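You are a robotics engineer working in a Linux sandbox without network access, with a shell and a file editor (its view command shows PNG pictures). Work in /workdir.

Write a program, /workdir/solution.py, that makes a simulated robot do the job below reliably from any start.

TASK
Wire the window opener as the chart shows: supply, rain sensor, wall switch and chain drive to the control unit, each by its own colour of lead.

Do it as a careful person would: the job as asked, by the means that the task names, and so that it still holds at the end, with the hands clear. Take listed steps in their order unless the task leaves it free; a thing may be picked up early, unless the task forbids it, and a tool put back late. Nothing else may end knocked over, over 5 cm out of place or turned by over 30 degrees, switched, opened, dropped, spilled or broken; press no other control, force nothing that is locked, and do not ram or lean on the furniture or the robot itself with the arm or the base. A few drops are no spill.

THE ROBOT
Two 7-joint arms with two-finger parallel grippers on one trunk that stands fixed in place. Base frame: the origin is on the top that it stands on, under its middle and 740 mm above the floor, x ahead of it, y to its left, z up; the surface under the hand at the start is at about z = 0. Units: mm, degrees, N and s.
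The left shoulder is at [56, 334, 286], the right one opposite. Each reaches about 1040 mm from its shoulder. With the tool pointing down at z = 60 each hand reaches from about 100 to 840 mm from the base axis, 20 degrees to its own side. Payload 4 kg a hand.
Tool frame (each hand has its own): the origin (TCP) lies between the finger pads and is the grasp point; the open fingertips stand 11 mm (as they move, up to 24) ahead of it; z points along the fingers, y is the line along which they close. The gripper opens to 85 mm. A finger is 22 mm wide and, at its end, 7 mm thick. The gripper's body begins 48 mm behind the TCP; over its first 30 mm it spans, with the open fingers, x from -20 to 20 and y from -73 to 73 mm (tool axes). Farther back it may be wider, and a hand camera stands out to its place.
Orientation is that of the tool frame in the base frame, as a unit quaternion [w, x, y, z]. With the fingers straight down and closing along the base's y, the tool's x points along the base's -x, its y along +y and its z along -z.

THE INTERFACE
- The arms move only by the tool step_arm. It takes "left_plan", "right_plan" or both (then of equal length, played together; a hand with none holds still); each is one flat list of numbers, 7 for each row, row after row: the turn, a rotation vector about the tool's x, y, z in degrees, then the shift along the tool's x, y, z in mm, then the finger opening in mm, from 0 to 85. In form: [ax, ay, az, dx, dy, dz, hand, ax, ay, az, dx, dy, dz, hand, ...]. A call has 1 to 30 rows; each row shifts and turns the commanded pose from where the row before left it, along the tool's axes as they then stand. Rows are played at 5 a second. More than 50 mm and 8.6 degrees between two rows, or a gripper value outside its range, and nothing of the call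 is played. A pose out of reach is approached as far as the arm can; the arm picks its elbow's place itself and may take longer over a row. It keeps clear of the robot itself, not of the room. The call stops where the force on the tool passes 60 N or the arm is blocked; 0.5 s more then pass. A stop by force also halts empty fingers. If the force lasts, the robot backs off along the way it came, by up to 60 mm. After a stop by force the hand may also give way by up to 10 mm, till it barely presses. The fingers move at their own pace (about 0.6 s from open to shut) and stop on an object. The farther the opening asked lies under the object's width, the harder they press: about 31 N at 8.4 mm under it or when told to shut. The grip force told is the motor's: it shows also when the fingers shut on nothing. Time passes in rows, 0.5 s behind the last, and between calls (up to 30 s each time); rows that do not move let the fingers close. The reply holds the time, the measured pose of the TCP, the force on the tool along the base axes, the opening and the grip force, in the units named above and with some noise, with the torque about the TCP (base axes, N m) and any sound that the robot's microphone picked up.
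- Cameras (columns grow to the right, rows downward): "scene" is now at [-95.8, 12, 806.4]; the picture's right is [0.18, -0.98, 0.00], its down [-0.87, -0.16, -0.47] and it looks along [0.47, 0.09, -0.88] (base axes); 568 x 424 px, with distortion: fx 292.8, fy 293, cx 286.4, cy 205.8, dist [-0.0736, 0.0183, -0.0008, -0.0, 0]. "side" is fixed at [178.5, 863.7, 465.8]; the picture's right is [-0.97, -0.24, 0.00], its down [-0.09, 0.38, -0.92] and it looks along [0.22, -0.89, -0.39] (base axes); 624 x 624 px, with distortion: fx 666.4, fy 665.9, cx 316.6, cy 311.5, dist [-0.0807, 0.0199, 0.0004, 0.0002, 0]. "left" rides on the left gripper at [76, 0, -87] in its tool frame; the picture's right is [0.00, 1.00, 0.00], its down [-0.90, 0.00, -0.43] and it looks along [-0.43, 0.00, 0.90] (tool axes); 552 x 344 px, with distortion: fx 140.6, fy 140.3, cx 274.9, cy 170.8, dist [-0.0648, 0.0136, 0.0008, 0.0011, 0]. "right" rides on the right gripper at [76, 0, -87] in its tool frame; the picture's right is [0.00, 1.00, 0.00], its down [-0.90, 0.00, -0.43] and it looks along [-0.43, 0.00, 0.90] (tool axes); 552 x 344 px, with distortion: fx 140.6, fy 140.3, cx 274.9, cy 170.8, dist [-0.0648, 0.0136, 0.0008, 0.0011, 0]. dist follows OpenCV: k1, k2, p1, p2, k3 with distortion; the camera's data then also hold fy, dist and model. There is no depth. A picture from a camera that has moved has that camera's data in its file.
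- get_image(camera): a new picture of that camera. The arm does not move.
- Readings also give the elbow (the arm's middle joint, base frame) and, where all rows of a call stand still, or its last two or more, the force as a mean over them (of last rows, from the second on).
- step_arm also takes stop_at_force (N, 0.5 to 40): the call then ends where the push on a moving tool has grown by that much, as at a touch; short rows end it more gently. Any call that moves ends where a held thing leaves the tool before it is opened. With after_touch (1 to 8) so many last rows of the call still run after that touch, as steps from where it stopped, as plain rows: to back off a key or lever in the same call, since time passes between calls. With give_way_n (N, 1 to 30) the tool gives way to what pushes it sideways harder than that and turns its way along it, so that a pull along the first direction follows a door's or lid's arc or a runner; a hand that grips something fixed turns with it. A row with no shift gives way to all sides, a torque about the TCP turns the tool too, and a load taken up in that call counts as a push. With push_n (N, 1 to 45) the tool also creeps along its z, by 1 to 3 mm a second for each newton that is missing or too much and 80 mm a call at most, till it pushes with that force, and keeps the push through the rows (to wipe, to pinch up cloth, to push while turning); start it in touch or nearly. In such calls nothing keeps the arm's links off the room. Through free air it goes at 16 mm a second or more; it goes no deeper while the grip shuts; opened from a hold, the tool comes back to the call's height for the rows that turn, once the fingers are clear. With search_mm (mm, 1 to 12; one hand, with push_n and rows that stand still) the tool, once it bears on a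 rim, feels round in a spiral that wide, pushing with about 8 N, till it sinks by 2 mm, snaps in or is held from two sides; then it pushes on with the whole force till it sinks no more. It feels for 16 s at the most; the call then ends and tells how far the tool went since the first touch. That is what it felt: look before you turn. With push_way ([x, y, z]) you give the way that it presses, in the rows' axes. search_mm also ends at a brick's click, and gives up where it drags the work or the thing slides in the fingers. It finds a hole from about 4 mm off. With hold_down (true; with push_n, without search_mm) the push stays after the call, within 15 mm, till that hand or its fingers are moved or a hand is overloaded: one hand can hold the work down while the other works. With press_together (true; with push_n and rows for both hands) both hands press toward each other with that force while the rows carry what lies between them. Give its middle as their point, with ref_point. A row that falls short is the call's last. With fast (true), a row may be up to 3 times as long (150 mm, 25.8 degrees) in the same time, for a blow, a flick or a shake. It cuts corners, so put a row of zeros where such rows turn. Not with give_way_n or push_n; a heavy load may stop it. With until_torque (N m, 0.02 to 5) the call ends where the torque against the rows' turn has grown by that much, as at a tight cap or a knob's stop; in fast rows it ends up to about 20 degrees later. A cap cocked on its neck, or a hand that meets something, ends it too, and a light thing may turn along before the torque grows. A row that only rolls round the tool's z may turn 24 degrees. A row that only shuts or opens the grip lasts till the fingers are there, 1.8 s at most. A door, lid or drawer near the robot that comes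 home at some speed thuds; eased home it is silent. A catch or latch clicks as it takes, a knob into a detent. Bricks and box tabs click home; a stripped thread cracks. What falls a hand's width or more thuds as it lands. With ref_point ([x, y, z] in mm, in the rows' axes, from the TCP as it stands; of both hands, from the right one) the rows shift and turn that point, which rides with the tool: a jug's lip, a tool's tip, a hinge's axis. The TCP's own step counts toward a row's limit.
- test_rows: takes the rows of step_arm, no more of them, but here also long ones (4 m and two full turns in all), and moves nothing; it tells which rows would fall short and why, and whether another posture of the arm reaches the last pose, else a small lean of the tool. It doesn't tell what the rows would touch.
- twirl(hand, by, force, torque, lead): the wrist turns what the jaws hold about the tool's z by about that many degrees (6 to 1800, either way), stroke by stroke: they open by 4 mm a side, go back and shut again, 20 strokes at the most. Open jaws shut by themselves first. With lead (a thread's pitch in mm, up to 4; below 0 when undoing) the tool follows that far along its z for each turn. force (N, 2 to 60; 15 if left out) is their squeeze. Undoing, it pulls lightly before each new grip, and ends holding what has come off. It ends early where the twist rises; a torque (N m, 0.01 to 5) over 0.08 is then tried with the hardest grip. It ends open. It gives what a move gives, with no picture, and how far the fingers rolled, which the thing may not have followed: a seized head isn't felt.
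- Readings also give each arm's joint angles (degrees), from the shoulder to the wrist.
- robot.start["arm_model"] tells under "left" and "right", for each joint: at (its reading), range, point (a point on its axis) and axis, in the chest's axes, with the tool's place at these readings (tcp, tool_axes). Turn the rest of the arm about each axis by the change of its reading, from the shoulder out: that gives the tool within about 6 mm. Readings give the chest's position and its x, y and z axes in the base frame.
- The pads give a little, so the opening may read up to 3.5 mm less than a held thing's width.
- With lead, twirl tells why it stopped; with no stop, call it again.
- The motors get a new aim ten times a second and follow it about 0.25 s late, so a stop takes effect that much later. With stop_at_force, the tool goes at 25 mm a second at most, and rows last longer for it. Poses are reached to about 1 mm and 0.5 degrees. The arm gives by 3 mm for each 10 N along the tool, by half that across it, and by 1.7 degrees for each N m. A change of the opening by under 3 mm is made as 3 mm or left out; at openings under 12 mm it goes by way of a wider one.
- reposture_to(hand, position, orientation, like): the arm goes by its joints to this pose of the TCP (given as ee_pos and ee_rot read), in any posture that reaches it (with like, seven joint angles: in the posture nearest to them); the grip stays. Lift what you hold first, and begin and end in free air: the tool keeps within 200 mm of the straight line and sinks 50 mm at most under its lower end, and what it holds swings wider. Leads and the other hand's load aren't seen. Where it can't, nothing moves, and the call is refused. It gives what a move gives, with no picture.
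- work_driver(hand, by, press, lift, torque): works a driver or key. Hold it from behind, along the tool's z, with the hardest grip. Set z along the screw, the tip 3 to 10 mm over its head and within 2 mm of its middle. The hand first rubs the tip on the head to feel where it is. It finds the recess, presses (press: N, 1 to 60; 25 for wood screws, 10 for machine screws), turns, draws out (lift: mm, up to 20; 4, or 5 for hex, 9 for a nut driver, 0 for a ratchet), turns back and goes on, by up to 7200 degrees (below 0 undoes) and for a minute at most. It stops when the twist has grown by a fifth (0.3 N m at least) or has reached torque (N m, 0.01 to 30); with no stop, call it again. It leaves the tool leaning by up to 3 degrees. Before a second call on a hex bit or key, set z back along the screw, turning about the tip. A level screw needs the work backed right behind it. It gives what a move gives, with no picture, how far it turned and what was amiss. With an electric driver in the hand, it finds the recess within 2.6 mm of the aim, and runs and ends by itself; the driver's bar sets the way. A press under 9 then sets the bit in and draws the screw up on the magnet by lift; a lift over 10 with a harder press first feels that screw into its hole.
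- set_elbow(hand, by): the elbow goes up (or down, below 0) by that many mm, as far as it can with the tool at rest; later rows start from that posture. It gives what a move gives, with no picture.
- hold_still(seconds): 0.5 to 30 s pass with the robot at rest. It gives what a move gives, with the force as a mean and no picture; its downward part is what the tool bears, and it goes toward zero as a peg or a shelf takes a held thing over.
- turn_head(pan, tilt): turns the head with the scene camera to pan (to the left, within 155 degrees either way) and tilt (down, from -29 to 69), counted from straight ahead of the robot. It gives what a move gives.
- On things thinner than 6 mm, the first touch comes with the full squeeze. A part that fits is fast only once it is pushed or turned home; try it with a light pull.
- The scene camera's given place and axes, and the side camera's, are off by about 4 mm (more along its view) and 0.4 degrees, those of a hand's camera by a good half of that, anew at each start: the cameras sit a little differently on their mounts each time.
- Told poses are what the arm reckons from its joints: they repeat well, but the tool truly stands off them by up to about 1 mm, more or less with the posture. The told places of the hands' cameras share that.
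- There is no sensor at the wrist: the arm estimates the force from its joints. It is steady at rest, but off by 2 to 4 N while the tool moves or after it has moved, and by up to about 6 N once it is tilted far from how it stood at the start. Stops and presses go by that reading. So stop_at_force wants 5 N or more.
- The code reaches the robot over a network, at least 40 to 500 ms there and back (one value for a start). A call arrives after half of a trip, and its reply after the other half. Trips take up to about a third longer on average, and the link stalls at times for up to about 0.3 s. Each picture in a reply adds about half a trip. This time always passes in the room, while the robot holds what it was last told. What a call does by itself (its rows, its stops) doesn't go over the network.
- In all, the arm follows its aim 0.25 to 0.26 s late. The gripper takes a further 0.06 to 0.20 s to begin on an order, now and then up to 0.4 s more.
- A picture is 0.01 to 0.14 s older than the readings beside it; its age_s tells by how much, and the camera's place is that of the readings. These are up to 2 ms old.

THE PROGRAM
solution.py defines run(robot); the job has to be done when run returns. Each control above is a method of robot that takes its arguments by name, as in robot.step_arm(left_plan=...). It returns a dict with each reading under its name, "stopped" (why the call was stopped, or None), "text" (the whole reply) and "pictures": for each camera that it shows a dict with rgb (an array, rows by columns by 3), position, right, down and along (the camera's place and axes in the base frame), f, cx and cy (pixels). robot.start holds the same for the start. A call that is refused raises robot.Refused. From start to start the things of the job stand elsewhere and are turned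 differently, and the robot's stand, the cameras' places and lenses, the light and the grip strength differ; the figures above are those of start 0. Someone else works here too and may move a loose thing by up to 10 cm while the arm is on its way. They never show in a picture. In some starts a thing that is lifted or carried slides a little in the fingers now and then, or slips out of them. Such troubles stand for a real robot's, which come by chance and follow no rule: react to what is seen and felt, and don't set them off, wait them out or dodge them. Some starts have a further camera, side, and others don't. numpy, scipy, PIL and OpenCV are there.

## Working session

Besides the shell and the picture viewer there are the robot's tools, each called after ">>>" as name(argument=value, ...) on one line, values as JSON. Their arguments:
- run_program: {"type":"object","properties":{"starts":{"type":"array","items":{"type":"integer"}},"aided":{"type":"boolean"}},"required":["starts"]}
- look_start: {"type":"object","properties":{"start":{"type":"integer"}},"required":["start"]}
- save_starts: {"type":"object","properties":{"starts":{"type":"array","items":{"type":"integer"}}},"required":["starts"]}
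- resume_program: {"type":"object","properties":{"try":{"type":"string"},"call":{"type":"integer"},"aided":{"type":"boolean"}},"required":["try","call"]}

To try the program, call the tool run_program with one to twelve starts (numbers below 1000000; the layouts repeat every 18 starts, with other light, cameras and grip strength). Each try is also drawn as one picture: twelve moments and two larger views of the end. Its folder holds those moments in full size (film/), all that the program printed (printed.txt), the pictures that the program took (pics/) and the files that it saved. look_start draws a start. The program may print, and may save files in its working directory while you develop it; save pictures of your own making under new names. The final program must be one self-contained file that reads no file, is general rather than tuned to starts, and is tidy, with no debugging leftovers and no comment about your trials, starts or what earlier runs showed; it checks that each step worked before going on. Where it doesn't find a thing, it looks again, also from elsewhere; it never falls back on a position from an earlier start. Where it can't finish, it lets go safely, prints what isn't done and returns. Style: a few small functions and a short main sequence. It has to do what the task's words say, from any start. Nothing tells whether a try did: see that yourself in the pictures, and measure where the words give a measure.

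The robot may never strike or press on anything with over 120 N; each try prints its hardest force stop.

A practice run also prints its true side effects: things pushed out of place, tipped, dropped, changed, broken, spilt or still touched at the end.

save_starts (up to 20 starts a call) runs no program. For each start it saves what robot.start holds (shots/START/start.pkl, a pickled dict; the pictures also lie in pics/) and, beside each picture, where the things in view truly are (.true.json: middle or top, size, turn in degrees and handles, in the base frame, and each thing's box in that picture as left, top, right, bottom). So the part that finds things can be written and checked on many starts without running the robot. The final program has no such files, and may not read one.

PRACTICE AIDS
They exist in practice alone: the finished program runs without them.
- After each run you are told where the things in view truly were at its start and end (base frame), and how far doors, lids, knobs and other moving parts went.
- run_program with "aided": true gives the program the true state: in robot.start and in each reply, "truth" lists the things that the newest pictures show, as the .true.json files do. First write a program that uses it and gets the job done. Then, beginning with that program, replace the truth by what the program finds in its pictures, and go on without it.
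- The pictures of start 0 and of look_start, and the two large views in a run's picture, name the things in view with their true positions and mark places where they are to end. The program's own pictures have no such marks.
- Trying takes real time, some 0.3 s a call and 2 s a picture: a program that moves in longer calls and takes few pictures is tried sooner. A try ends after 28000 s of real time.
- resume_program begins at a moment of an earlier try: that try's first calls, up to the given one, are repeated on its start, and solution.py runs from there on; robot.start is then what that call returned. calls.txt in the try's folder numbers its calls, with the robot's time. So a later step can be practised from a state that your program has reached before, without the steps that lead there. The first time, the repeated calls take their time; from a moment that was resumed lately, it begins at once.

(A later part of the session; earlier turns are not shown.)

>>> run_program(starts=[200,201,202,203,204,205,206,207,208,209,210,211])

```text
start 200: the program ran to its end; ended at 620 s after 275 calls; force stops 0; side effects: none; picture: runs/027_start200/film.png
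truly, at the start (base frame, mm): red lead middle [210.0, 164.0, 3.0]; red plug middle [235.0, 33.0, 8.0], turned -72.0 degrees; red plug middle [279.0, 51.0, 8.0], turned -67.0 degrees; blue lead middle [375.0, 249.0, 3.0]; blue plug middle [336.0, 119.0, 8.0], turned -79.0 degrees; blue plug middle [384.0, 114.0, 8.0], turned -106.0 degrees; yellow lead middle [354.0, -184.0, 3.0]; yellow plug middle [321.0, -53.0, 8.0], turned -87.0 degrees; yellow plug middle [369.0, -49.0, 8.0], turned -82.0 degrees; black lead middle [207.0, -292.0, 3.0]; black plug middle [216.0, -159.0, 8.0], turned -125.0 degrees; black plug middle [263.0, -171.0, 8.0], turned -101.0 degrees
truly, at the end (base frame, mm): red lead middle [307.0, 200.0, 17.0]; red plug middle [425.0, 87.0, 38.0], turned 151.0 degrees; red plug middle [425.0, 300.0, 38.0], turned -93.0 degrees; blue lead middle [327.0, 145.0, 20.0]; blue plug middle [426.0, 185.0, 38.0], turned -92.0 degrees; blue plug middle [427.0, 39.0, 38.0], turned 111.0 degrees; yellow lead middle [299.0, -77.0, 16.0]; yellow plug middle [427.0, -9.0, 38.0], turned 30.0 degrees; yellow plug middle [427.0, -150.0, 38.0], turned 56.0 degrees; black lead middle [319.0, -156.0, 20.0]; black plug middle [425.0, -255.0, 38.0], turned -46.0 degrees; black plug middle [425.0, -57.0, 38.0], turned -65.0 degrees
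black lead: the plug did not come up with the hand

start 201: the program ran to its end; ended at 622 s after 276 calls; force stops 0; side effects: none; picture: runs/027_start201/film.png
truly, at the start (base frame, mm): red lead middle [232.0, 225.0, 3.0]; red plug middle [176.0, 105.0, 8.0], turned -108.0 degrees; red plug middle [222.0, 92.0, 8.0], turned -103.0 degrees; blue lead middle [342.0, 161.0, 3.0]; blue plug middle [308.0, 30.0, 8.0], turned -77.0 degrees; blue plug middle [356.0, 26.0, 8.0], turned -104.0 degrees; yellow lead middle [397.0, -265.0, 3.0]; yellow plug middle [344.0, -141.0, 8.0], turned -70.0 degrees; yellow plug middle [391.0, -130.0, 8.0], turned 58.0 degrees; black lead middle [316.0, -259.0, 4.0]; black plug middle [228.0, -171.0, 8.0], turned 1.0 degrees; black plug middle [236.0, -149.0, 8.0], turned 45.0 degrees
truly, at the end (base frame, mm): red lead middle [307.0, 198.0, 17.0]; red plug middle [425.0, 87.0, 38.0], turned -127.0 degrees; red plug middle [425.0, 300.0, 38.0], turned -91.0 degrees; blue lead middle [299.0, 115.0, 17.0]; blue plug middle [427.0, 39.0, 38.0], turned -95.0 degrees; blue plug middle [427.0, 185.0, 38.0], turned -144.0 degrees; yellow lead middle [318.0, -91.0, 16.0]; yellow plug middle [427.0, -150.0, 38.0], turned 49.0 degrees; yellow plug middle [427.0, -9.0, 38.0], turned 87.0 degrees; black lead middle [369.0, -197.0, 21.0]; black plug middle [425.0, -255.0, 38.0], turned 109.0 degrees; black plug middle [424.0, -57.0, 37.0], turned 17.0 degrees

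start 202: the program ran to its end; ended at 649 s after 262 calls; force stops 0; side effects: none; picture: runs/027_start202/film.png
truly, at the start (base frame, mm): red lead middle [181.0, 90.0, 3.0]; red plug middle [210.0, -40.0, 8.0], turned 101.0 degrees; red plug middle [255.0, -21.0, 8.0], turned -65.0 degrees; blue lead middle [390.0, 214.0, 3.0]; blue plug middle [317.0, 107.0, 8.0], turned -109.0 degrees; blue plug middle [356.0, 80.0, 8.0], turned 168.0 degrees; yellow lead middle [320.0, -255.0, 3.0]; yellow plug middle [349.0, -123.0, 8.0], turned -110.0 degrees; yellow plug middle [392.0, -142.0, 8.0], turned -105.0 degrees; black lead middle [257.0, -245.0, 5.0]; black plug middle [175.0, -145.0, 8.0], turned -84.0 degrees; black plug middle [216.0, -115.0, 8.0], turned 46.0 degrees
truly, at the end (base frame, mm): red lead middle [306.0, 140.0, 16.0]; red plug middle [425.0, 37.0, 38.0], turned -178.0 degrees; red plug middle [425.0, 250.0, 38.0], turned -153.0 degrees; blue lead middle [319.0, 83.0, 20.0]; blue plug middle [427.0, 135.0, 38.0], turned 173.0 degrees; blue plug middle [427.0, -11.0, 38.0], turned -159.0 degrees; yellow lead middle [320.0, -174.0, 18.0]; yellow plug middle [426.0, -59.0, 38.0], turned -27.0 degrees; yellow plug middle [427.0, -200.0, 38.0], turned 88.0 degrees; black lead middle [319.0, -214.0, 17.0]; black plug middle [424.0, -107.0, 38.0], turned -99.0 degrees; black plug middle [424.0, -304.0, 39.0], turned -103.0 degrees

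start 203: the program ran to its end; ended at 694 s after 282 calls; force stops 0; side effects: none; picture: runs/027_start203/film.png
truly, at the start (base frame, mm): red lead middle [315.0, -225.0, 3.0]; red plug middle [434.0, -166.0, 8.0], turned 34.0 degrees; red plug middle [405.0, -127.0, 8.0], turned 39.0 degrees; blue lead middle [399.0, -5.0, 3.0]; blue plug middle [533.0, -28.0, 8.0], turned 18.0 degrees; blue plug middle [532.0, 20.0, 8.0], turned -9.0 degrees; yellow lead middle [769.0, 16.0, 3.0]; yellow plug middle [651.0, -48.0, 8.0], turned 18.0 degrees; yellow plug middle [635.0, -3.0, 8.0], turned 23.0 degrees; black lead middle [722.0, -117.0, 3.0]; black plug middle [602.0, -175.0, 8.0], turned -5.0 degrees; black plug middle [589.0, -129.0, 8.0], turned 18.0 degrees
truly, at the end (base frame, mm): red lead middle [354.0, -44.0, 16.0]; red plug middle [463.0, 75.0, 38.0], turned -138.0 degrees; red plug middle [250.0, 75.0, 38.0], turned -105.0 degrees; blue lead middle [435.0, -51.0, 16.0]; blue plug middle [511.0, 76.0, 37.0], turned -113.0 degrees; blue plug middle [365.0, 77.0, 38.0], turned -15.0 degrees; yellow lead middle [684.0, 18.0, 18.0]; yellow plug middle [699.0, 77.0, 38.0], turned 1.0 degrees; yellow plug middle [559.0, 77.0, 38.0], turned 28.0 degrees; black lead middle [707.0, -47.0, 17.0]; black plug middle [607.0, 75.0, 38.0], turned 22.0 degrees; black plug middle [805.0, 74.0, 38.0], turned 2.0 degrees

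start 204: the program ran to its end; ended at 613 s after 256 calls; force stops 0; side effects: none; picture: runs/027_start204/film.png
truly, at the start (base frame, mm): red lead middle [142.0, 84.0, 3.0]; red plug middle [169.0, -46.0, 8.0], turned -71.0 degrees; red plug middle [213.0, -28.0, 8.0], turned -66.0 degrees; blue lead middle [305.0, 96.0, 3.0]; blue plug middle [293.0, -39.0, 8.0], turned -67.0 degrees; blue plug middle [341.0, -35.0, 8.0], turned -94.0 degrees; yellow lead middle [314.0, -333.0, 5.0]; yellow plug middle [318.0, -196.0, 8.0], turned -99.0 degrees; yellow plug middle [367.0, -209.0, 8.0], turned 33.0 degrees; black lead middle [301.0, -269.0, 4.0]; black plug middle [225.0, -161.0, 8.0], turned 17.0 degrees; black plug middle [268.0, -140.0, 8.0], turned 52.0 degrees; tape roll middle [670.0, -620.0, 20.0], turned -90.0 degrees
truly, at the end (base frame, mm): red lead middle [306.0, 97.0, 18.0]; red plug middle [425.0, -13.0, 38.0], turned 114.0 degrees; red plug middle [425.0, 200.0, 38.0], turned 172.0 degrees; blue lead middle [298.0, 13.0, 18.0]; blue plug middle [427.0, -61.0, 38.0], turned -161.0 degrees; blue plug middle [427.0, 85.0, 38.0], turned -168.0 degrees; yellow lead middle [352.0, -245.0, 29.0]; yellow plug middle [427.0, -250.0, 38.0], turned 86.0 degrees; yellow plug middle [427.0, -109.0, 38.0], turned 80.0 degrees; black lead middle [322.0, -269.0, 24.0]; black plug middle [424.0, -157.0, 37.0], turned -177.0 degrees; black plug middle [424.0, -354.0, 38.0], turned -92.0 degrees

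start 205: the program ran to its end; ended at 661 s after 268 calls; force stops 0; side effects: none; picture: runs/027_start205/film.png
truly, at the start (base frame, mm): red lead middle [172.0, 239.0, 3.0]; red plug middle [173.0, 107.0, 8.0], turned -82.0 degrees; red plug middle [220.0, 116.0, 8.0], turned -78.0 degrees; blue lead middle [376.0, 256.0, 3.0]; blue plug middle [311.0, 140.0, 8.0], turned -105.0 degrees; blue plug middle [355.0, 120.0, 8.0], turned -129.0 degrees; yellow lead middle [400.0, -223.0, 3.0]; yellow plug middle [342.0, -106.0, 8.0], turned -69.0 degrees; yellow plug middle [386.0, -86.0, 8.0], turned 5.0 degrees; black lead middle [279.0, -82.0, 3.0]; black plug middle [310.0, 47.0, 8.0], turned -134.0 degrees; black plug middle [354.0, 28.0, 8.0], turned -111.0 degrees
truly, at the end (base frame, mm): red lead middle [306.0, 198.0, 16.0]; red plug middle [424.0, 87.0, 38.0], turned -160.0 degrees; red plug middle [424.0, 299.0, 38.0], turned -142.0 degrees; blue lead middle [325.0, 142.0, 20.0]; blue plug middle [427.0, 185.0, 38.0], turned 145.0 degrees; blue plug middle [426.0, 39.0, 38.0], turned -143.0 degrees; yellow lead middle [314.0, -90.0, 17.0]; yellow plug middle [427.0, -150.0, 38.0], turned 6.0 degrees; yellow plug middle [427.0, -9.0, 38.0], turned 87.0 degrees; black lead middle [304.0, -155.0, 17.0]; black plug middle [425.0, -57.0, 38.0], turned 56.0 degrees; black plug middle [425.0, -255.0, 38.0], turned -2.0 degrees

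start 206: the program ran to its end; ended at 580 s after 257 calls; force stops 0; side effects: none; picture: runs/027_start206/film.png
truly, at the start (base frame, mm): red lead middle [238.0, 297.0, 3.0]; red plug middle [211.0, 167.0, 8.0], turned -95.0 degrees; red plug middle [259.0, 166.0, 8.0], turned -90.0 degrees; blue lead middle [321.0, 145.0, 3.0]; blue plug middle [283.0, 16.0, 8.0], turned -78.0 degrees; blue plug middle [331.0, 10.0, 8.0], turned 88.0 degrees; yellow lead middle [398.0, -298.0, 3.0]; yellow plug middle [363.0, -170.0, 8.0], turned -79.0 degrees; yellow plug middle [411.0, -162.0, 8.0], turned -42.0 degrees; black lead middle [232.0, -183.0, 3.0]; black plug middle [199.0, -55.0, 8.0], turned -106.0 degrees; black plug middle [247.0, -51.0, 8.0], turned -83.0 degrees
truly, at the end (base frame, mm): red lead middle [306.0, 197.0, 17.0]; red plug middle [424.0, 87.0, 38.0], turned -145.0 degrees; red plug middle [425.0, 300.0, 38.0], turned -163.0 degrees; blue lead middle [299.0, 115.0, 17.0]; blue plug middle [426.0, 39.0, 38.0], turned 126.0 degrees; blue plug middle [427.0, 185.0, 38.0], turned 175.0 degrees; yellow lead middle [300.0, -88.0, 18.0]; yellow plug middle [427.0, -9.0, 38.0], turned 75.0 degrees; yellow plug middle [427.0, -150.0, 38.0], turned 56.0 degrees; black lead middle [304.0, -157.0, 18.0]; black plug middle [425.0, -57.0, 38.0], turned 102.0 degrees; black plug middle [425.0, -255.0, 38.0], turned 40.0 degrees

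start 207: the program ran to its end; ended at 843 s after 320 calls; force stops 0; side effects: none; picture: runs/027_start207/film.png
truly, at the start (base frame, mm): red lead middle [284.0, 124.0, 4.0]; red plug middle [207.0, 13.0, 8.0], turned 123.0 degrees; red plug middle [253.0, -3.0, 8.0], turned -130.0 degrees; blue lead middle [343.0, 191.0, 4.0]; blue plug middle [354.0, 52.0, 8.0], turned 42.0 degrees; blue plug middle [398.0, 74.0, 8.0], turned -29.0 degrees; yellow lead middle [324.0, -218.0, 3.0]; yellow plug middle [336.0, -83.0, 8.0], turned -106.0 degrees; yellow plug middle [383.0, -96.0, 8.0], turned -101.0 degrees; black lead middle [200.0, -258.0, 3.0]; black plug middle [238.0, -131.0, 8.0], turned -137.0 degrees; black plug middle [281.0, -153.0, 8.0], turned -114.0 degrees; tape roll middle [670.0, -520.0, 20.0], turned -90.0 degrees
truly, at the end (base frame, mm): red lead middle [355.0, 205.0, 29.0]; red plug middle [424.0, 87.0, 38.0], turned 34.0 degrees; red plug middle [425.0, 300.0, 38.0], turned -91.0 degrees; blue lead middle [357.0, 167.0, 28.0]; blue plug middle [427.0, 185.0, 38.0], turned 76.0 degrees; blue plug middle [427.0, 39.0, 38.0], turned 74.0 degrees; yellow lead middle [389.0, -158.0, 34.0]; yellow plug middle [427.0, -150.0, 38.0], turned 86.0 degrees; yellow plug middle [427.0, -10.0, 38.0], turned -24.0 degrees; black lead middle [304.0, -156.0, 18.0]; black plug middle [425.0, -57.0, 38.0], turned -59.0 degrees; black plug middle [425.0, -255.0, 38.0], turned -89.0 degrees
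blue lead: the plug did not snap in

start 208: the program ran to its end; ended at 648 s after 284 calls; force stops 0; side effects: none; picture: runs/027_start208/film.png
truly, at the start (base frame, mm): red lead middle [139.0, 119.0, 3.0]; red plug middle [166.0, -11.0, 8.0], turned -60.0 degrees; red plug middle [210.0, 7.0, 8.0], turned 100.0 degrees; blue lead middle [384.0, 229.0, 3.0]; blue plug middle [341.0, 101.0, 8.0], turned -81.0 degrees; blue plug middle [388.0, 94.0, 8.0], turned -108.0 degrees; yellow lead middle [324.0, -133.0, 3.0]; yellow plug middle [320.0, 4.0, 8.0], turned -98.0 degrees; yellow plug middle [366.0, -8.0, 8.0], turned 82.0 degrees; black lead middle [274.0, -275.0, 3.0]; black plug middle [229.0, -150.0, 8.0], turned -101.0 degrees; black plug middle [277.0, -142.0, 8.0], turned -77.0 degrees
truly, at the end (base frame, mm): red lead middle [336.0, 158.0, 35.0]; red plug middle [424.0, 86.0, 39.0], turned -15.0 degrees; red plug middle [425.0, 300.0, 38.0], turned -90.0 degrees; blue lead middle [309.0, 113.0, 19.0]; blue plug middle [427.0, 185.0, 38.0], turned 111.0 degrees; blue plug middle [426.0, 39.0, 38.0], turned 172.0 degrees; yellow lead middle [320.0, -128.0, 19.0]; yellow plug middle [427.0, -9.0, 38.0], turned 39.0 degrees; yellow plug middle [427.0, -150.0, 38.0], turned 29.0 degrees; black lead middle [304.0, -156.0, 17.0]; black plug middle [425.0, -57.0, 38.0], turned -94.0 degrees; black plug middle [425.0, -255.0, 38.0], turned 27.0 degrees

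start 209: the program ran to its end; ended at 623 s after 268 calls; force stops 0; side effects: none; picture: runs/027_start209/film.png
truly, at the start (base frame, mm): red lead middle [232.0, 215.0, 4.0]; red plug middle [172.0, 95.0, 8.0], turned -32.0 degrees; red plug middle [218.0, 84.0, 8.0], turned -83.0 degrees; blue lead middle [277.0, 216.0, 4.0]; blue plug middle [333.0, 90.0, 8.0], turned -138.0 degrees; blue plug middle [372.0, 124.0, 8.0], turned -154.0 degrees; yellow lead middle [380.0, -176.0, 3.0]; yellow plug middle [310.0, -63.0, 8.0], turned -62.0 degrees; yellow plug middle [353.0, -42.0, 8.0], turned -22.0 degrees; black lead middle [242.0, -120.0, 3.0]; black plug middle [161.0, -14.0, 8.0], turned 55.0 degrees; black plug middle [204.0, 7.0, 8.0], turned -77.0 degrees; tape roll middle [670.0, -520.0, 20.0], turned -90.0 degrees
truly, at the end (base frame, mm): red lead middle [306.0, 193.0, 18.0]; red plug middle [425.0, 87.0, 38.0], turned -94.0 degrees; red plug middle [425.0, 300.0, 38.0], turned -93.0 degrees; blue lead middle [299.0, 117.0, 17.0]; blue plug middle [427.0, 39.0, 38.0], turned 22.0 degrees; blue plug middle [427.0, 185.0, 38.0], turned -163.0 degrees; yellow lead middle [299.0, -88.0, 18.0]; yellow plug middle [427.0, -9.0, 38.0], turned 71.0 degrees; yellow plug middle [427.0, -150.0, 38.0], turned 41.0 degrees; black lead middle [304.0, -156.0, 18.0]; black plug middle [425.0, -57.0, 38.0], turned 89.0 degrees; black plug middle [425.0, -255.0, 38.0], turned 16.0 degrees

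start 210: the program ran to its end; ended at 679 s after 261 calls; force stops 0; side effects: none; picture: runs/027_start210/film.png
truly, at the start (base frame, mm): red lead middle [240.0, 154.0, 3.0]; red plug middle [196.0, 29.0, 8.0], turned -102.0 degrees; red plug middle [243.0, 21.0, 8.0], turned -97.0 degrees; blue lead middle [363.0, 180.0, 3.0]; blue plug middle [319.0, 52.0, 8.0], turned -81.0 degrees; blue plug middle [366.0, 44.0, 8.0], turned -108.0 degrees; yellow lead middle [359.0, -211.0, 3.0]; yellow plug middle [305.0, -87.0, 8.0], turned -77.0 degrees; yellow plug middle [352.0, -76.0, 8.0], turned -72.0 degrees; black lead middle [239.0, -201.0, 3.0]; black plug middle [196.0, -76.0, 8.0], turned -102.0 degrees; black plug middle [243.0, -68.0, 8.0], turned -78.0 degrees
truly, at the end (base frame, mm): red lead middle [307.0, 201.0, 17.0]; red plug middle [424.0, 87.0, 38.0], turned -25.0 degrees; red plug middle [424.0, 300.0, 38.0], turned -95.0 degrees; blue lead middle [299.0, 115.0, 17.0]; blue plug middle [427.0, 39.0, 38.0], turned 94.0 degrees; blue plug middle [427.0, 185.0, 38.0], turned 107.0 degrees; yellow lead middle [317.0, -93.0, 18.0]; yellow plug middle [426.0, -150.0, 38.0], turned 25.0 degrees; yellow plug middle [427.0, -9.0, 38.0], turned 67.0 degrees; black lead middle [304.0, -156.0, 18.0]; black plug middle [425.0, -57.0, 38.0], turned 89.0 degrees; black plug middle [425.0, -255.0, 38.0], turned 8.0 degrees

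start 211: the program ran to its end; ended at 631 s after 274 calls; force stops 0; side effects: none; picture: runs/027_start211/film.png
truly, at the start (base frame, mm): red lead middle [254.0, 167.0, 3.0]; red plug middle [196.0, 47.0, 8.0], turned 154.0 degrees; red plug middle [242.0, 36.0, 8.0], turned -166.0 degrees; blue lead middle [265.0, 253.0, 4.0]; blue plug middle [291.0, 121.0, 8.0], turned -62.0 degrees; blue plug middle [337.0, 138.0, 8.0], turned 58.0 degrees; yellow lead middle [400.0, -269.0, 3.0]; yellow plug middle [337.0, -157.0, 8.0], turned -67.0 degrees; yellow plug middle [378.0, -132.0, 8.0], turned 28.0 degrees; black lead middle [258.0, -277.0, 3.0]; black plug middle [231.0, -147.0, 8.0], turned -109.0 degrees; black plug middle [279.0, -146.0, 8.0], turned -86.0 degrees
truly, at the end (base frame, mm): red lead middle [309.0, 205.0, 17.0]; red plug middle [424.0, 87.0, 37.0], turned -168.0 degrees; red plug middle [425.0, 300.0, 38.0], turned -92.0 degrees; blue lead middle [338.0, 152.0, 20.0]; blue plug middle [427.0, 185.0, 38.0], turned 64.0 degrees; blue plug middle [427.0, 39.0, 38.0], turned 91.0 degrees; yellow lead middle [383.0, -158.0, 33.0]; yellow plug middle [426.0, -150.0, 38.0], turned 73.0 degrees; yellow plug middle [427.0, -9.0, 38.0], turned -90.0 degrees; black lead middle [304.0, -155.0, 17.0]; black plug middle [425.0, -57.0, 38.0], turned -53.0 degrees; black plug middle [425.0, -255.0, 38.0], turned 69.0 degrees
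```

```bash
cd /workdir; md5sum solution.py dev/main.py runs/027_start200/solution.py; ls runs | tail -14; for d in runs/027_*; do echo "$d: $(cat $d/printed.txt | tr '\n' ';') snaps=$(grep -c snap $d/calls.txt)"; done; head -5 runs/027_start207/calls.txt | cut -c1-250; ls runs/027_start207/film
```

```text
b3092916fbdbae070c825e83bceeab47  solution.py
b3092916fbdbae070c825e83bceeab47  dev/main.py
b3092916fbdbae070c825e83bceeab47  runs/027_start200/solution.py
026_start122
026_start123
027_start200
027_start201
027_start202
027_start203
027_start204
027_start205
027_start206
027_start207
027_start208
027_start209
027_start210
027_start211
runs/027_start200: black lead: the plug did not come up with the hand; snaps=0
runs/027_start201:  snaps=0
runs/027_start202:  snaps=0
runs/027_start203:  snaps=0
runs/027_start204:  snaps=0
runs/027_start205:  snaps=0
runs/027_start206:  snaps=0
runs/027_start207: blue lead: the plug did not snap in; snaps=0
runs/027_start208:  snaps=0
runs/027_start209:  snaps=0
runs/027_start210:  snaps=0
runs/027_start211:  snaps=0
1 1.8 s step_arm
2 5.1 s step_arm
3 14.9 s reposture_to
4 16.2 s step_arm
5 18.4 s step_arm
00_0s.png
01_42s.png
02_87s.png
03_131s.png
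04_203s.png
05_272s.png
06_340s.png
07_444s.png
08_576s.png
09_691s.png
10_773s.png
11_843s.png
```

View /workdir/runs/027_start207/film.png

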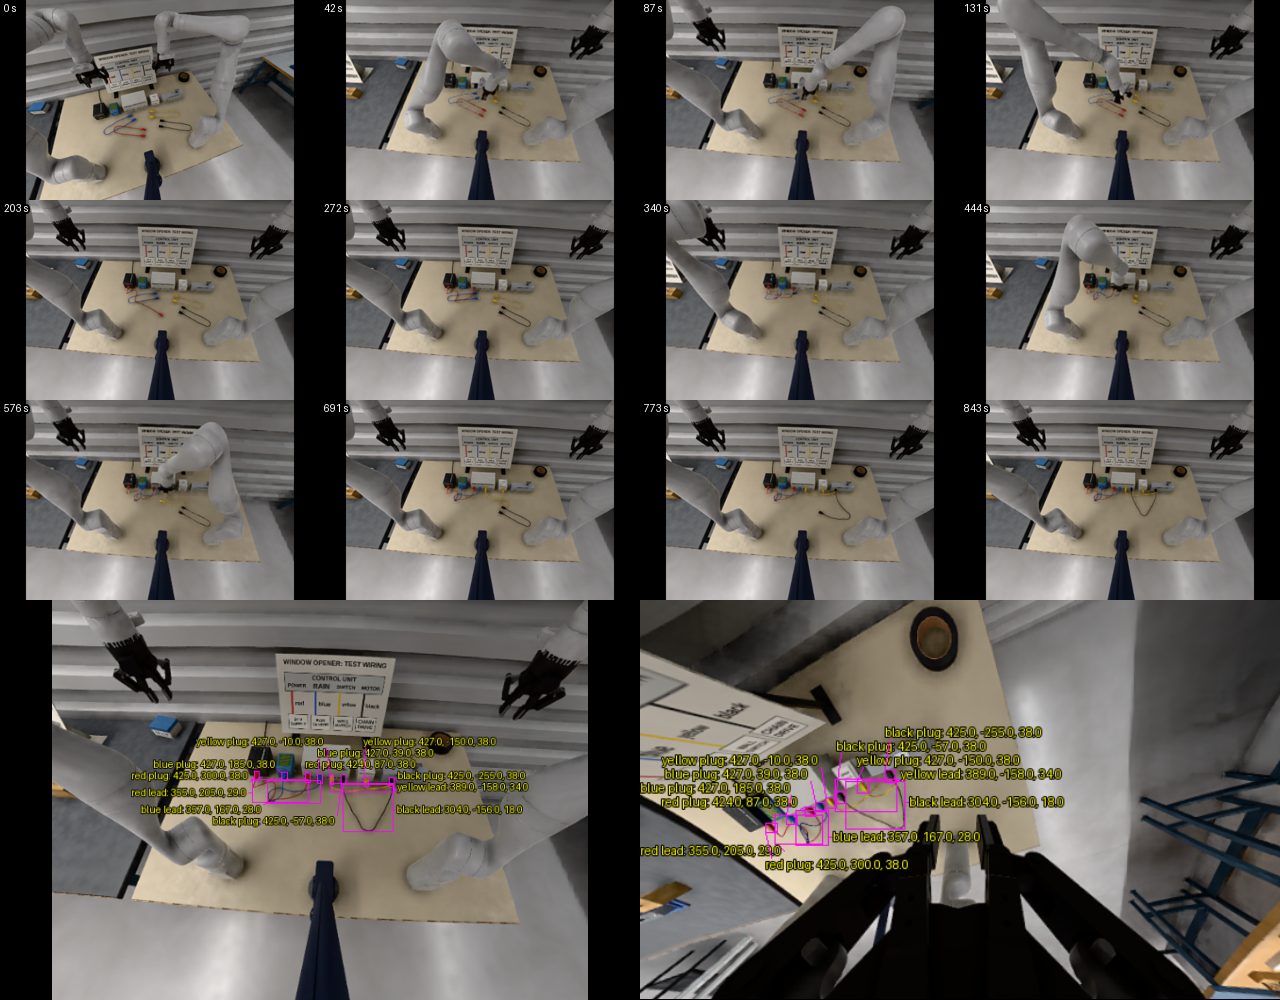

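View /workdir/runs/027_start200/film.png

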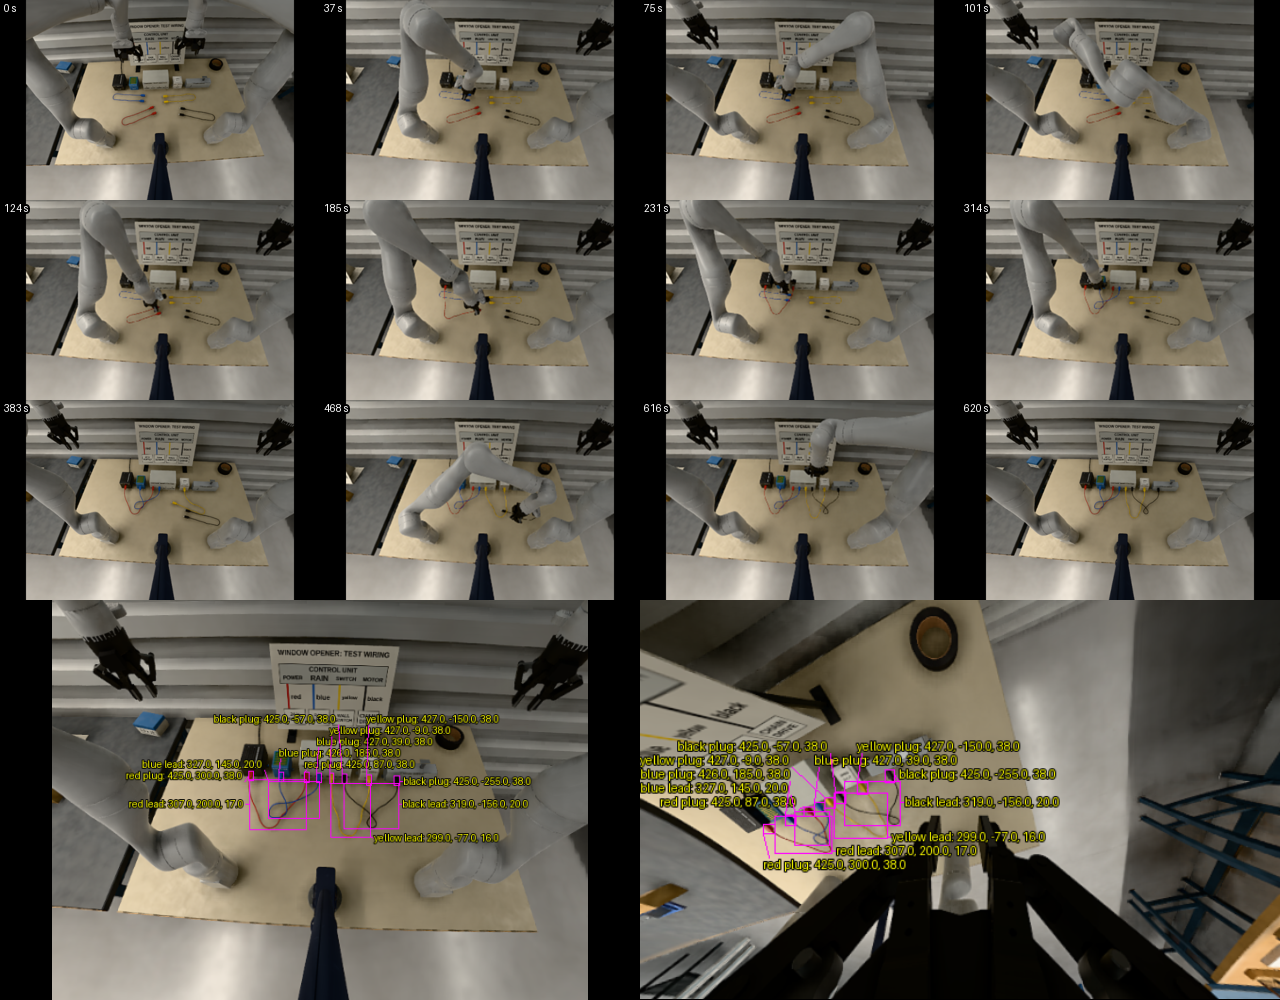

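>>> run_program(starts=[212,213,214,215,216,217,18005,36007,54009,72013,90014,900003])

```text
start 212: the program ran to its end; ended at 833 s after 323 calls; force stops 0; side effects: none; picture: runs/028_start212/film.png
truly, at the start (base frame, mm): red lead middle [229.0, 299.0, 3.0]; red plug middle [233.0, 166.0, 8.0], turned -81.0 degrees; red plug middle [280.0, 177.0, 8.0], turned -76.0 degrees; blue lead middle [349.0, 306.0, 3.0]; blue plug middle [356.0, 171.0, 8.0], turned -59.0 degrees; blue plug middle [402.0, 182.0, 8.0], turned -86.0 degrees; yellow lead middle [359.0, -277.0, 3.0]; yellow plug middle [361.0, -142.0, 8.0], turned -101.0 degrees; yellow plug middle [408.0, -151.0, 8.0], turned -96.0 degrees; black lead middle [258.0, -156.0, 3.0]; black plug middle [225.0, -27.0, 8.0], turned -107.0 degrees; black plug middle [273.0, -24.0, 8.0], turned -83.0 degrees
truly, at the end (base frame, mm): red lead middle [308.0, 191.0, 14.0]; red plug middle [424.0, 87.0, 37.0], turned 178.0 degrees; red plug middle [425.0, 300.0, 38.0], turned -131.0 degrees; blue lead middle [318.0, 118.0, 15.0]; blue plug middle [426.0, 185.0, 39.0], turned 8.0 degrees; blue plug middle [427.0, 39.0, 38.0], turned 91.0 degrees; yellow lead middle [321.0, -103.0, 20.0]; yellow plug middle [427.0, -150.0, 38.0], turned -64.0 degrees; yellow plug middle [427.0, -9.0, 38.0], turned 88.0 degrees; black lead middle [304.0, -157.0, 18.0]; black plug middle [425.0, -57.0, 38.0], turned 78.0 degrees; black plug middle [425.0, -255.0, 38.0], turned -70.0 degrees
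blue lead: the fingers came down on something
blue lead: the plug did not snap in

start 213: the program ran to its end; ended at 654 s after 270 calls; force stops 0; side effects: none; picture: runs/028_start213/film.png
truly, at the start (base frame, mm): red lead middle [188.0, 260.0, 3.0]; red plug middle [167.0, 129.0, 8.0], turned -92.0 degrees; red plug middle [215.0, 130.0, 8.0], turned -87.0 degrees; blue lead middle [321.0, 279.0, 3.0]; blue plug middle [346.0, 146.0, 8.0], turned -52.0 degrees; blue plug middle [391.0, 163.0, 8.0], turned -79.0 degrees; yellow lead middle [364.0, -263.0, 3.0]; yellow plug middle [355.0, -128.0, 8.0], turned -100.0 degrees; yellow plug middle [403.0, -133.0, 8.0], turned -92.0 degrees; black lead middle [304.0, -56.0, 3.0]; black plug middle [242.0, 56.0, 8.0], turned -79.0 degrees; black plug middle [284.0, 79.0, 8.0], turned 104.0 degrees
truly, at the end (base frame, mm): red lead middle [341.0, 203.0, 35.0]; red plug middle [423.0, 136.0, 39.0], turned 9.0 degrees; red plug middle [425.0, 350.0, 38.0], turned -90.0 degrees; blue lead middle [299.0, 164.0, 16.0]; blue plug middle [427.0, 89.0, 38.0], turned -173.0 degrees; blue plug middle [427.0, 235.0, 38.0], turned -171.0 degrees; yellow lead middle [369.0, -85.0, 18.0]; yellow plug middle [427.0, -100.0, 38.0], turned -8.0 degrees; yellow plug middle [426.0, 41.0, 38.0], turned 85.0 degrees; black lead middle [304.0, -99.0, 17.0]; black plug middle [424.0, -7.0, 38.0], turned 24.0 degrees; black plug middle [425.0, -205.0, 38.0], turned 28.0 degrees

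start 214: the program ran to its end; ended at 594 s after 262 calls; force stops 0; side effects: none; picture: runs/028_start214/film.png
truly, at the start (base frame, mm): red lead middle [276.0, 210.0, 3.0]; red plug middle [229.0, 86.0, 8.0], turned -103.0 degrees; red plug middle [276.0, 77.0, 8.0], turned -98.0 degrees; blue lead middle [397.0, 254.0, 3.0]; blue plug middle [334.0, 141.0, 8.0], turned -106.0 degrees; blue plug middle [376.0, 118.0, 8.0], turned 178.0 degrees; yellow lead middle [313.0, -194.0, 3.0]; yellow plug middle [347.0, -61.0, 8.0], turned -64.0 degrees; yellow plug middle [389.0, -84.0, 8.0], turned -157.0 degrees; black lead middle [284.0, -279.0, 4.0]; black plug middle [202.0, -166.0, 8.0], turned 129.0 degrees; black plug middle [256.0, -155.0, 8.0], turned -59.0 degrees
truly, at the end (base frame, mm): red lead middle [306.0, 194.0, 17.0]; red plug middle [425.0, 87.0, 38.0], turned -150.0 degrees; red plug middle [425.0, 300.0, 38.0], turned -91.0 degrees; blue lead middle [319.0, 135.0, 20.0]; blue plug middle [427.0, 185.0, 38.0], turned 160.0 degrees; blue plug middle [427.0, 39.0, 38.0], turned 91.0 degrees; yellow lead middle [300.0, -77.0, 16.0]; yellow plug middle [427.0, -9.0, 38.0], turned -13.0 degrees; yellow plug middle [427.0, -150.0, 38.0], turned 41.0 degrees; black lead middle [374.0, -172.0, 23.0]; black plug middle [425.0, -255.0, 38.0], turned 17.0 degrees; black plug middle [425.0, -57.0, 38.0], turned 34.0 degrees

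start 215: the program ran to its end; ended at 610 s after 268 calls; force stops 0; side effects: none; picture: runs/028_start215/film.png
truly, at the start (base frame, mm): red lead middle [239.0, 297.0, 3.0]; red plug middle [200.0, 170.0, 8.0], turned -99.0 degrees; red plug middle [248.0, 165.0, 8.0], turned -95.0 degrees; blue lead middle [310.0, 250.0, 3.0]; blue plug middle [302.0, 115.0, 8.0], turned -66.0 degrees; blue plug middle [349.0, 120.0, 8.0], turned -93.0 degrees; yellow lead middle [282.0, -147.0, 3.0]; yellow plug middle [300.0, -13.0, 8.0], turned -108.0 degrees; yellow plug middle [346.0, -28.0, 8.0], turned -103.0 degrees; black lead middle [216.0, -40.0, 3.0]; black plug middle [189.0, 90.0, 8.0], turned 93.0 degrees; black plug middle [237.0, 91.0, 8.0], turned 90.0 degrees
truly, at the end (base frame, mm): red lead middle [306.0, 294.0, 17.0]; red plug middle [425.0, 187.0, 38.0], turned -148.0 degrees; red plug middle [425.0, 400.0, 38.0], turned -91.0 degrees; blue lead middle [298.0, 214.0, 18.0]; blue plug middle [427.0, 139.0, 38.0], turned 13.0 degrees; blue plug middle [426.0, 285.0, 38.0], turned -136.0 degrees; yellow lead middle [316.0, 8.0, 18.0]; yellow plug middle [427.0, -50.0, 38.0], turned 35.0 degrees; yellow plug middle [427.0, 91.0, 38.0], turned -16.0 degrees; black lead middle [303.0, -56.0, 18.0]; black plug middle [424.0, 43.0, 38.0], turned 34.0 degrees; black plug middle [425.0, -155.0, 38.0], turned 7.0 degrees

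start 216: the program ran to its end; ended at 686 s after 297 calls; force stops 0; side effects: none; picture: runs/028_start216/film.png
truly, at the start (base frame, mm): red lead middle [286.0, 201.0, 3.0]; red plug middle [210.0, 95.0, 8.0], turned 67.0 degrees; red plug middle [251.0, 71.0, 8.0], turned 65.0 degrees; blue lead middle [382.0, 362.0, 3.0]; blue plug middle [359.0, 228.0, 8.0], turned -72.0 degrees; blue plug middle [407.0, 229.0, 8.0], turned -99.0 degrees; yellow lead middle [399.0, -51.0, 3.0]; yellow plug middle [334.0, 60.0, 8.0], turned -76.0 degrees; yellow plug middle [375.0, 85.0, 8.0], turned 30.0 degrees; black lead middle [187.0, -174.0, 3.0]; black plug middle [176.0, -41.0, 8.0], turned -116.0 degrees; black plug middle [223.0, -46.0, 8.0], turned -93.0 degrees
truly, at the end (base frame, mm): red lead middle [313.0, 242.0, 21.0]; red plug middle [424.0, 137.0, 38.0], turned -14.0 degrees; red plug middle [425.0, 350.0, 38.0], turned 94.0 degrees; blue lead middle [319.0, 180.0, 26.0]; blue plug middle [427.0, 235.0, 38.0], turned -30.0 degrees; blue plug middle [426.0, 89.0, 38.0], turned 96.0 degrees; yellow lead middle [311.0, -38.0, 17.0]; yellow plug middle [427.0, -100.0, 38.0], turned 51.0 degrees; yellow plug middle [427.0, 41.0, 38.0], turned -59.0 degrees; black lead middle [303.0, -106.0, 18.0]; black plug middle [425.0, -7.0, 38.0], turned 7.0 degrees; black plug middle [424.0, -205.0, 38.0], turned 37.0 degrees

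start 217: the program ran to its end; ended at 637 s after 263 calls; force stops 0; side effects: none; picture: runs/028_start217/film.png
truly, at the start (base frame, mm): red lead middle [204.0, 280.0, 3.0]; red plug middle [188.0, 148.0, 8.0], turned -90.0 degrees; red plug middle [236.0, 151.0, 8.0], turned -85.0 degrees; blue lead middle [365.0, 247.0, 3.0]; blue plug middle [351.0, 113.0, 8.0], turned 45.0 degrees; blue plug middle [399.0, 116.0, 8.0], turned -95.0 degrees; yellow lead middle [307.0, -92.0, 3.0]; yellow plug middle [305.0, 46.0, 8.0], turned -167.0 degrees; yellow plug middle [351.0, 31.0, 8.0], turned -94.0 degrees; black lead middle [243.0, -167.0, 3.0]; black plug middle [232.0, -35.0, 8.0], turned -116.0 degrees; black plug middle [279.0, -39.0, 8.0], turned -91.0 degrees
truly, at the end (base frame, mm): red lead middle [316.0, 308.0, 16.0]; red plug middle [425.0, 187.0, 38.0], turned -94.0 degrees; red plug middle [424.0, 400.0, 37.0], turned -93.0 degrees; blue lead middle [369.0, 252.0, 15.0]; blue plug middle [427.0, 139.0, 38.0], turned 161.0 degrees; blue plug middle [427.0, 285.0, 38.0], turned -82.0 degrees; yellow lead middle [322.0, -34.0, 19.0]; yellow plug middle [426.0, 91.0, 38.0], turned -35.0 degrees; yellow plug middle [426.0, -50.0, 38.0], turned 54.0 degrees; black lead middle [303.0, -55.0, 17.0]; black plug middle [423.0, 43.0, 38.0], turned 73.0 degrees; black plug middle [424.0, -155.0, 38.0], turned 10.0 degrees

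start 18005: the program ran to its end; ended at 633 s after 265 calls; force stops 0; side effects: none; picture: runs/028_start18005/film.png
truly, at the start (base frame, mm): red lead middle [315.0, -225.0, 3.0]; red plug middle [434.0, -166.0, 8.0], turned 34.0 degrees; red plug middle [405.0, -127.0, 8.0], turned 39.0 degrees; blue lead middle [399.0, -5.0, 3.0]; blue plug middle [533.0, -28.0, 8.0], turned 18.0 degrees; blue plug middle [532.0, 20.0, 8.0], turned -9.0 degrees; yellow lead middle [769.0, 16.0, 3.0]; yellow plug middle [651.0, -48.0, 8.0], turned 18.0 degrees; yellow plug middle [635.0, -3.0, 8.0], turned 23.0 degrees; black lead middle [722.0, -117.0, 3.0]; black plug middle [602.0, -175.0, 8.0], turned -5.0 degrees; black plug middle [589.0, -129.0, 8.0], turned 18.0 degrees
truly, at the end (base frame, mm): red lead middle [354.0, -44.0, 17.0]; red plug middle [463.0, 75.0, 38.0], turned -78.0 degrees; red plug middle [250.0, 75.0, 38.0], turned -128.0 degrees; blue lead middle [435.0, -51.0, 17.0]; blue plug middle [511.0, 77.0, 38.0], turned -88.0 degrees; blue plug middle [365.0, 77.0, 38.0], turned -80.0 degrees; yellow lead middle [683.0, 10.0, 18.0]; yellow plug middle [700.0, 77.0, 38.0], turned 3.0 degrees; yellow plug middle [559.0, 76.0, 38.0], turned 53.0 degrees; black lead middle [707.0, -46.0, 18.0]; black plug middle [607.0, 75.0, 38.0], turned 0.0 degrees; black plug middle [805.0, 75.0, 38.0], turned 1.0 degrees

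start 36007: the program ran to its end; ended at 650 s after 267 calls; force stops 0; side effects: none; picture: runs/028_start36007/film.png
truly, at the start (base frame, mm): red lead middle [172.0, 239.0, 3.0]; red plug middle [173.0, 107.0, 8.0], turned -82.0 degrees; red plug middle [220.0, 116.0, 8.0], turned -78.0 degrees; blue lead middle [376.0, 256.0, 3.0]; blue plug middle [311.0, 140.0, 8.0], turned -105.0 degrees; blue plug middle [355.0, 120.0, 8.0], turned -129.0 degrees; yellow lead middle [400.0, -223.0, 3.0]; yellow plug middle [342.0, -106.0, 8.0], turned -69.0 degrees; yellow plug middle [386.0, -86.0, 8.0], turned 5.0 degrees; black lead middle [279.0, -82.0, 3.0]; black plug middle [310.0, 47.0, 8.0], turned -134.0 degrees; black plug middle [354.0, 28.0, 8.0], turned -111.0 degrees
truly, at the end (base frame, mm): red lead middle [307.0, 200.0, 17.0]; red plug middle [425.0, 87.0, 38.0], turned -117.0 degrees; red plug middle [425.0, 300.0, 38.0], turned -144.0 degrees; blue lead middle [328.0, 143.0, 20.0]; blue plug middle [427.0, 185.0, 38.0], turned -155.0 degrees; blue plug middle [427.0, 39.0, 38.0], turned -136.0 degrees; yellow lead middle [313.0, -90.0, 17.0]; yellow plug middle [427.0, -150.0, 38.0], turned -48.0 degrees; yellow plug middle [427.0, -9.0, 38.0], turned 65.0 degrees; black lead middle [304.0, -155.0, 17.0]; black plug middle [425.0, -57.0, 38.0], turned 29.0 degrees; black plug middle [425.0, -255.0, 38.0], turned 23.0 degrees

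start 54009: the program ran to its end; ended at 665 s after 283 calls; force stops 1, the hardest at 60 N; side effects: none; picture: runs/028_start54009/film.png
truly, at the start (base frame, mm): red lead middle [284.0, 124.0, 4.0]; red plug middle [207.0, 13.0, 8.0], turned 123.0 degrees; red plug middle [253.0, -3.0, 8.0], turned -130.0 degrees; blue lead middle [343.0, 191.0, 4.0]; blue plug middle [354.0, 52.0, 8.0], turned 42.0 degrees; blue plug middle [398.0, 74.0, 8.0], turned -29.0 degrees; yellow lead middle [324.0, -218.0, 3.0]; yellow plug middle [336.0, -83.0, 8.0], turned -106.0 degrees; yellow plug middle [383.0, -96.0, 8.0], turned -101.0 degrees; black lead middle [200.0, -258.0, 3.0]; black plug middle [238.0, -131.0, 8.0], turned -137.0 degrees; black plug middle [281.0, -153.0, 8.0], turned -114.0 degrees
truly, at the end (base frame, mm): red lead middle [356.0, 210.0, 27.0]; red plug middle [424.0, 88.0, 37.0], turned 124.0 degrees; red plug middle [425.0, 300.0, 38.0], turned -89.0 degrees; blue lead middle [350.0, 164.0, 25.0]; blue plug middle [427.0, 185.0, 38.0], turned 68.0 degrees; blue plug middle [427.0, 39.0, 38.0], turned 161.0 degrees; yellow lead middle [353.0, -126.0, 19.0]; yellow plug middle [426.0, -150.0, 38.0], turned 27.0 degrees; yellow plug middle [426.0, -9.0, 38.0], turned 30.0 degrees; black lead middle [304.0, -157.0, 17.0]; black plug middle [424.0, -57.0, 37.0], turned -4.0 degrees; black plug middle [425.0, -255.0, 38.0], turned -53.0 degrees
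blue lead: the plug did not come up with the hand
blue lead: the plug did not come up with the hand

start 72013: the program ran to its end; ended at 784 s after 347 calls; force stops 0; side effects: none; picture: runs/028_start72013/film.png
truly, at the start (base frame, mm): red lead middle [254.0, 167.0, 3.0]; red plug middle [196.0, 47.0, 8.0], turned 154.0 degrees; red plug middle [242.0, 36.0, 8.0], turned -166.0 degrees; blue lead middle [265.0, 253.0, 4.0]; blue plug middle [291.0, 121.0, 8.0], turned -62.0 degrees; blue plug middle [337.0, 138.0, 8.0], turned 58.0 degrees; yellow lead middle [400.0, -269.0, 3.0]; yellow plug middle [337.0, -157.0, 8.0], turned -67.0 degrees; yellow plug middle [378.0, -132.0, 8.0], turned 28.0 degrees; black lead middle [258.0, -277.0, 3.0]; black plug middle [231.0, -147.0, 8.0], turned -109.0 degrees; black plug middle [279.0, -146.0, 8.0], turned -86.0 degrees
truly, at the end (base frame, mm): red lead middle [308.0, 204.0, 16.0]; red plug middle [424.0, 87.0, 38.0], turned -156.0 degrees; red plug middle [425.0, 300.0, 38.0], turned -95.0 degrees; blue lead middle [334.0, 151.0, 19.0]; blue plug middle [427.0, 185.0, 38.0], turned 174.0 degrees; blue plug middle [427.0, 39.0, 38.0], turned 130.0 degrees; yellow lead middle [337.0, -108.0, 47.0]; yellow plug middle [427.0, -150.0, 38.0], turned -44.0 degrees; yellow plug middle [427.0, -9.0, 38.0], turned -54.0 degrees; black lead middle [304.0, -157.0, 19.0]; black plug middle [425.0, -57.0, 38.0], turned -72.0 degrees; black plug middle [425.0, -255.0, 38.0], turned -39.0 degrees
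black lead: the plug slipped or its lead caught
black lead: the plug slipped or its lead caught

start 90014: the program ran to its end; ended at 908 s after 404 calls; force stops 1, the hardest at 68 N; side effects: none; picture: runs/028_start90014/film.png
truly, at the start (base frame, mm): red lead middle [229.0, 299.0, 3.0]; red plug middle [233.0, 166.0, 8.0], turned -81.0 degrees; red plug middle [280.0, 177.0, 8.0], turned -76.0 degrees; blue lead middle [349.0, 306.0, 3.0]; blue plug middle [356.0, 171.0, 8.0], turned -59.0 degrees; blue plug middle [402.0, 182.0, 8.0], turned -86.0 degrees; yellow lead middle [359.0, -277.0, 3.0]; yellow plug middle [361.0, -142.0, 8.0], turned -101.0 degrees; yellow plug middle [408.0, -151.0, 8.0], turned -96.0 degrees; black lead middle [258.0, -156.0, 3.0]; black plug middle [225.0, -27.0, 8.0], turned -107.0 degrees; black plug middle [273.0, -24.0, 8.0], turned -83.0 degrees
truly, at the end (base frame, mm): red lead middle [309.0, 206.0, 19.0]; red plug middle [424.0, 87.0, 38.0], turned -155.0 degrees; red plug middle [425.0, 300.0, 38.0], turned -156.0 degrees; blue lead middle [376.0, 154.0, 33.0]; blue plug middle [426.0, 185.0, 38.0], turned -138.0 degrees; blue plug middle [427.0, 39.0, 38.0], turned 91.0 degrees; yellow lead middle [318.0, -100.0, 17.0]; yellow plug middle [427.0, -150.0, 38.0], turned 47.0 degrees; yellow plug middle [427.0, -9.0, 38.0], turned 87.0 degrees; black lead middle [304.0, -156.0, 18.0]; black plug middle [425.0, -57.0, 38.0], turned 25.0 degrees; black plug middle [425.0, -255.0, 38.0], turned 12.0 degrees
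blue lead: the plug did not snap in
blue lead: the plug did not snap in
blue lead: the plug did not snap in

start 900003: the program ran to its end; ended at 665 s after 254 calls; force stops 0; side effects: none; picture: runs/028_start900003/film.png
truly, at the start (base frame, mm): red lead middle [232.0, 225.0, 3.0]; red plug middle [176.0, 105.0, 8.0], turned -108.0 degrees; red plug middle [222.0, 92.0, 8.0], turned -103.0 degrees; blue lead middle [342.0, 161.0, 3.0]; blue plug middle [308.0, 30.0, 8.0], turned -77.0 degrees; blue plug middle [356.0, 26.0, 8.0], turned -104.0 degrees; yellow lead middle [397.0, -265.0, 3.0]; yellow plug middle [344.0, -141.0, 8.0], turned -70.0 degrees; yellow plug middle [391.0, -130.0, 8.0], turned 58.0 degrees; black lead middle [316.0, -259.0, 4.0]; black plug middle [228.0, -171.0, 8.0], turned 1.0 degrees; black plug middle [236.0, -149.0, 8.0], turned 45.0 degrees; tape roll middle [670.0, -520.0, 20.0], turned -90.0 degrees
truly, at the end (base frame, mm): red lead middle [307.0, 198.0, 16.0]; red plug middle [425.0, 87.0, 38.0], turned -104.0 degrees; red plug middle [425.0, 300.0, 38.0], turned -93.0 degrees; blue lead middle [299.0, 116.0, 16.0]; blue plug middle [426.0, 39.0, 37.0], turned 161.0 degrees; blue plug middle [427.0, 185.0, 38.0], turned -143.0 degrees; yellow lead middle [315.0, -88.0, 16.0]; yellow plug middle [427.0, -150.0, 38.0], turned 18.0 degrees; yellow plug middle [427.0, -9.0, 38.0], turned 74.0 degrees; black lead middle [368.0, -198.0, 21.0]; black plug middle [424.0, -255.0, 38.0], turned -26.0 degrees; black plug middle [424.0, -57.0, 37.0], turned 4.0 degrees
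```

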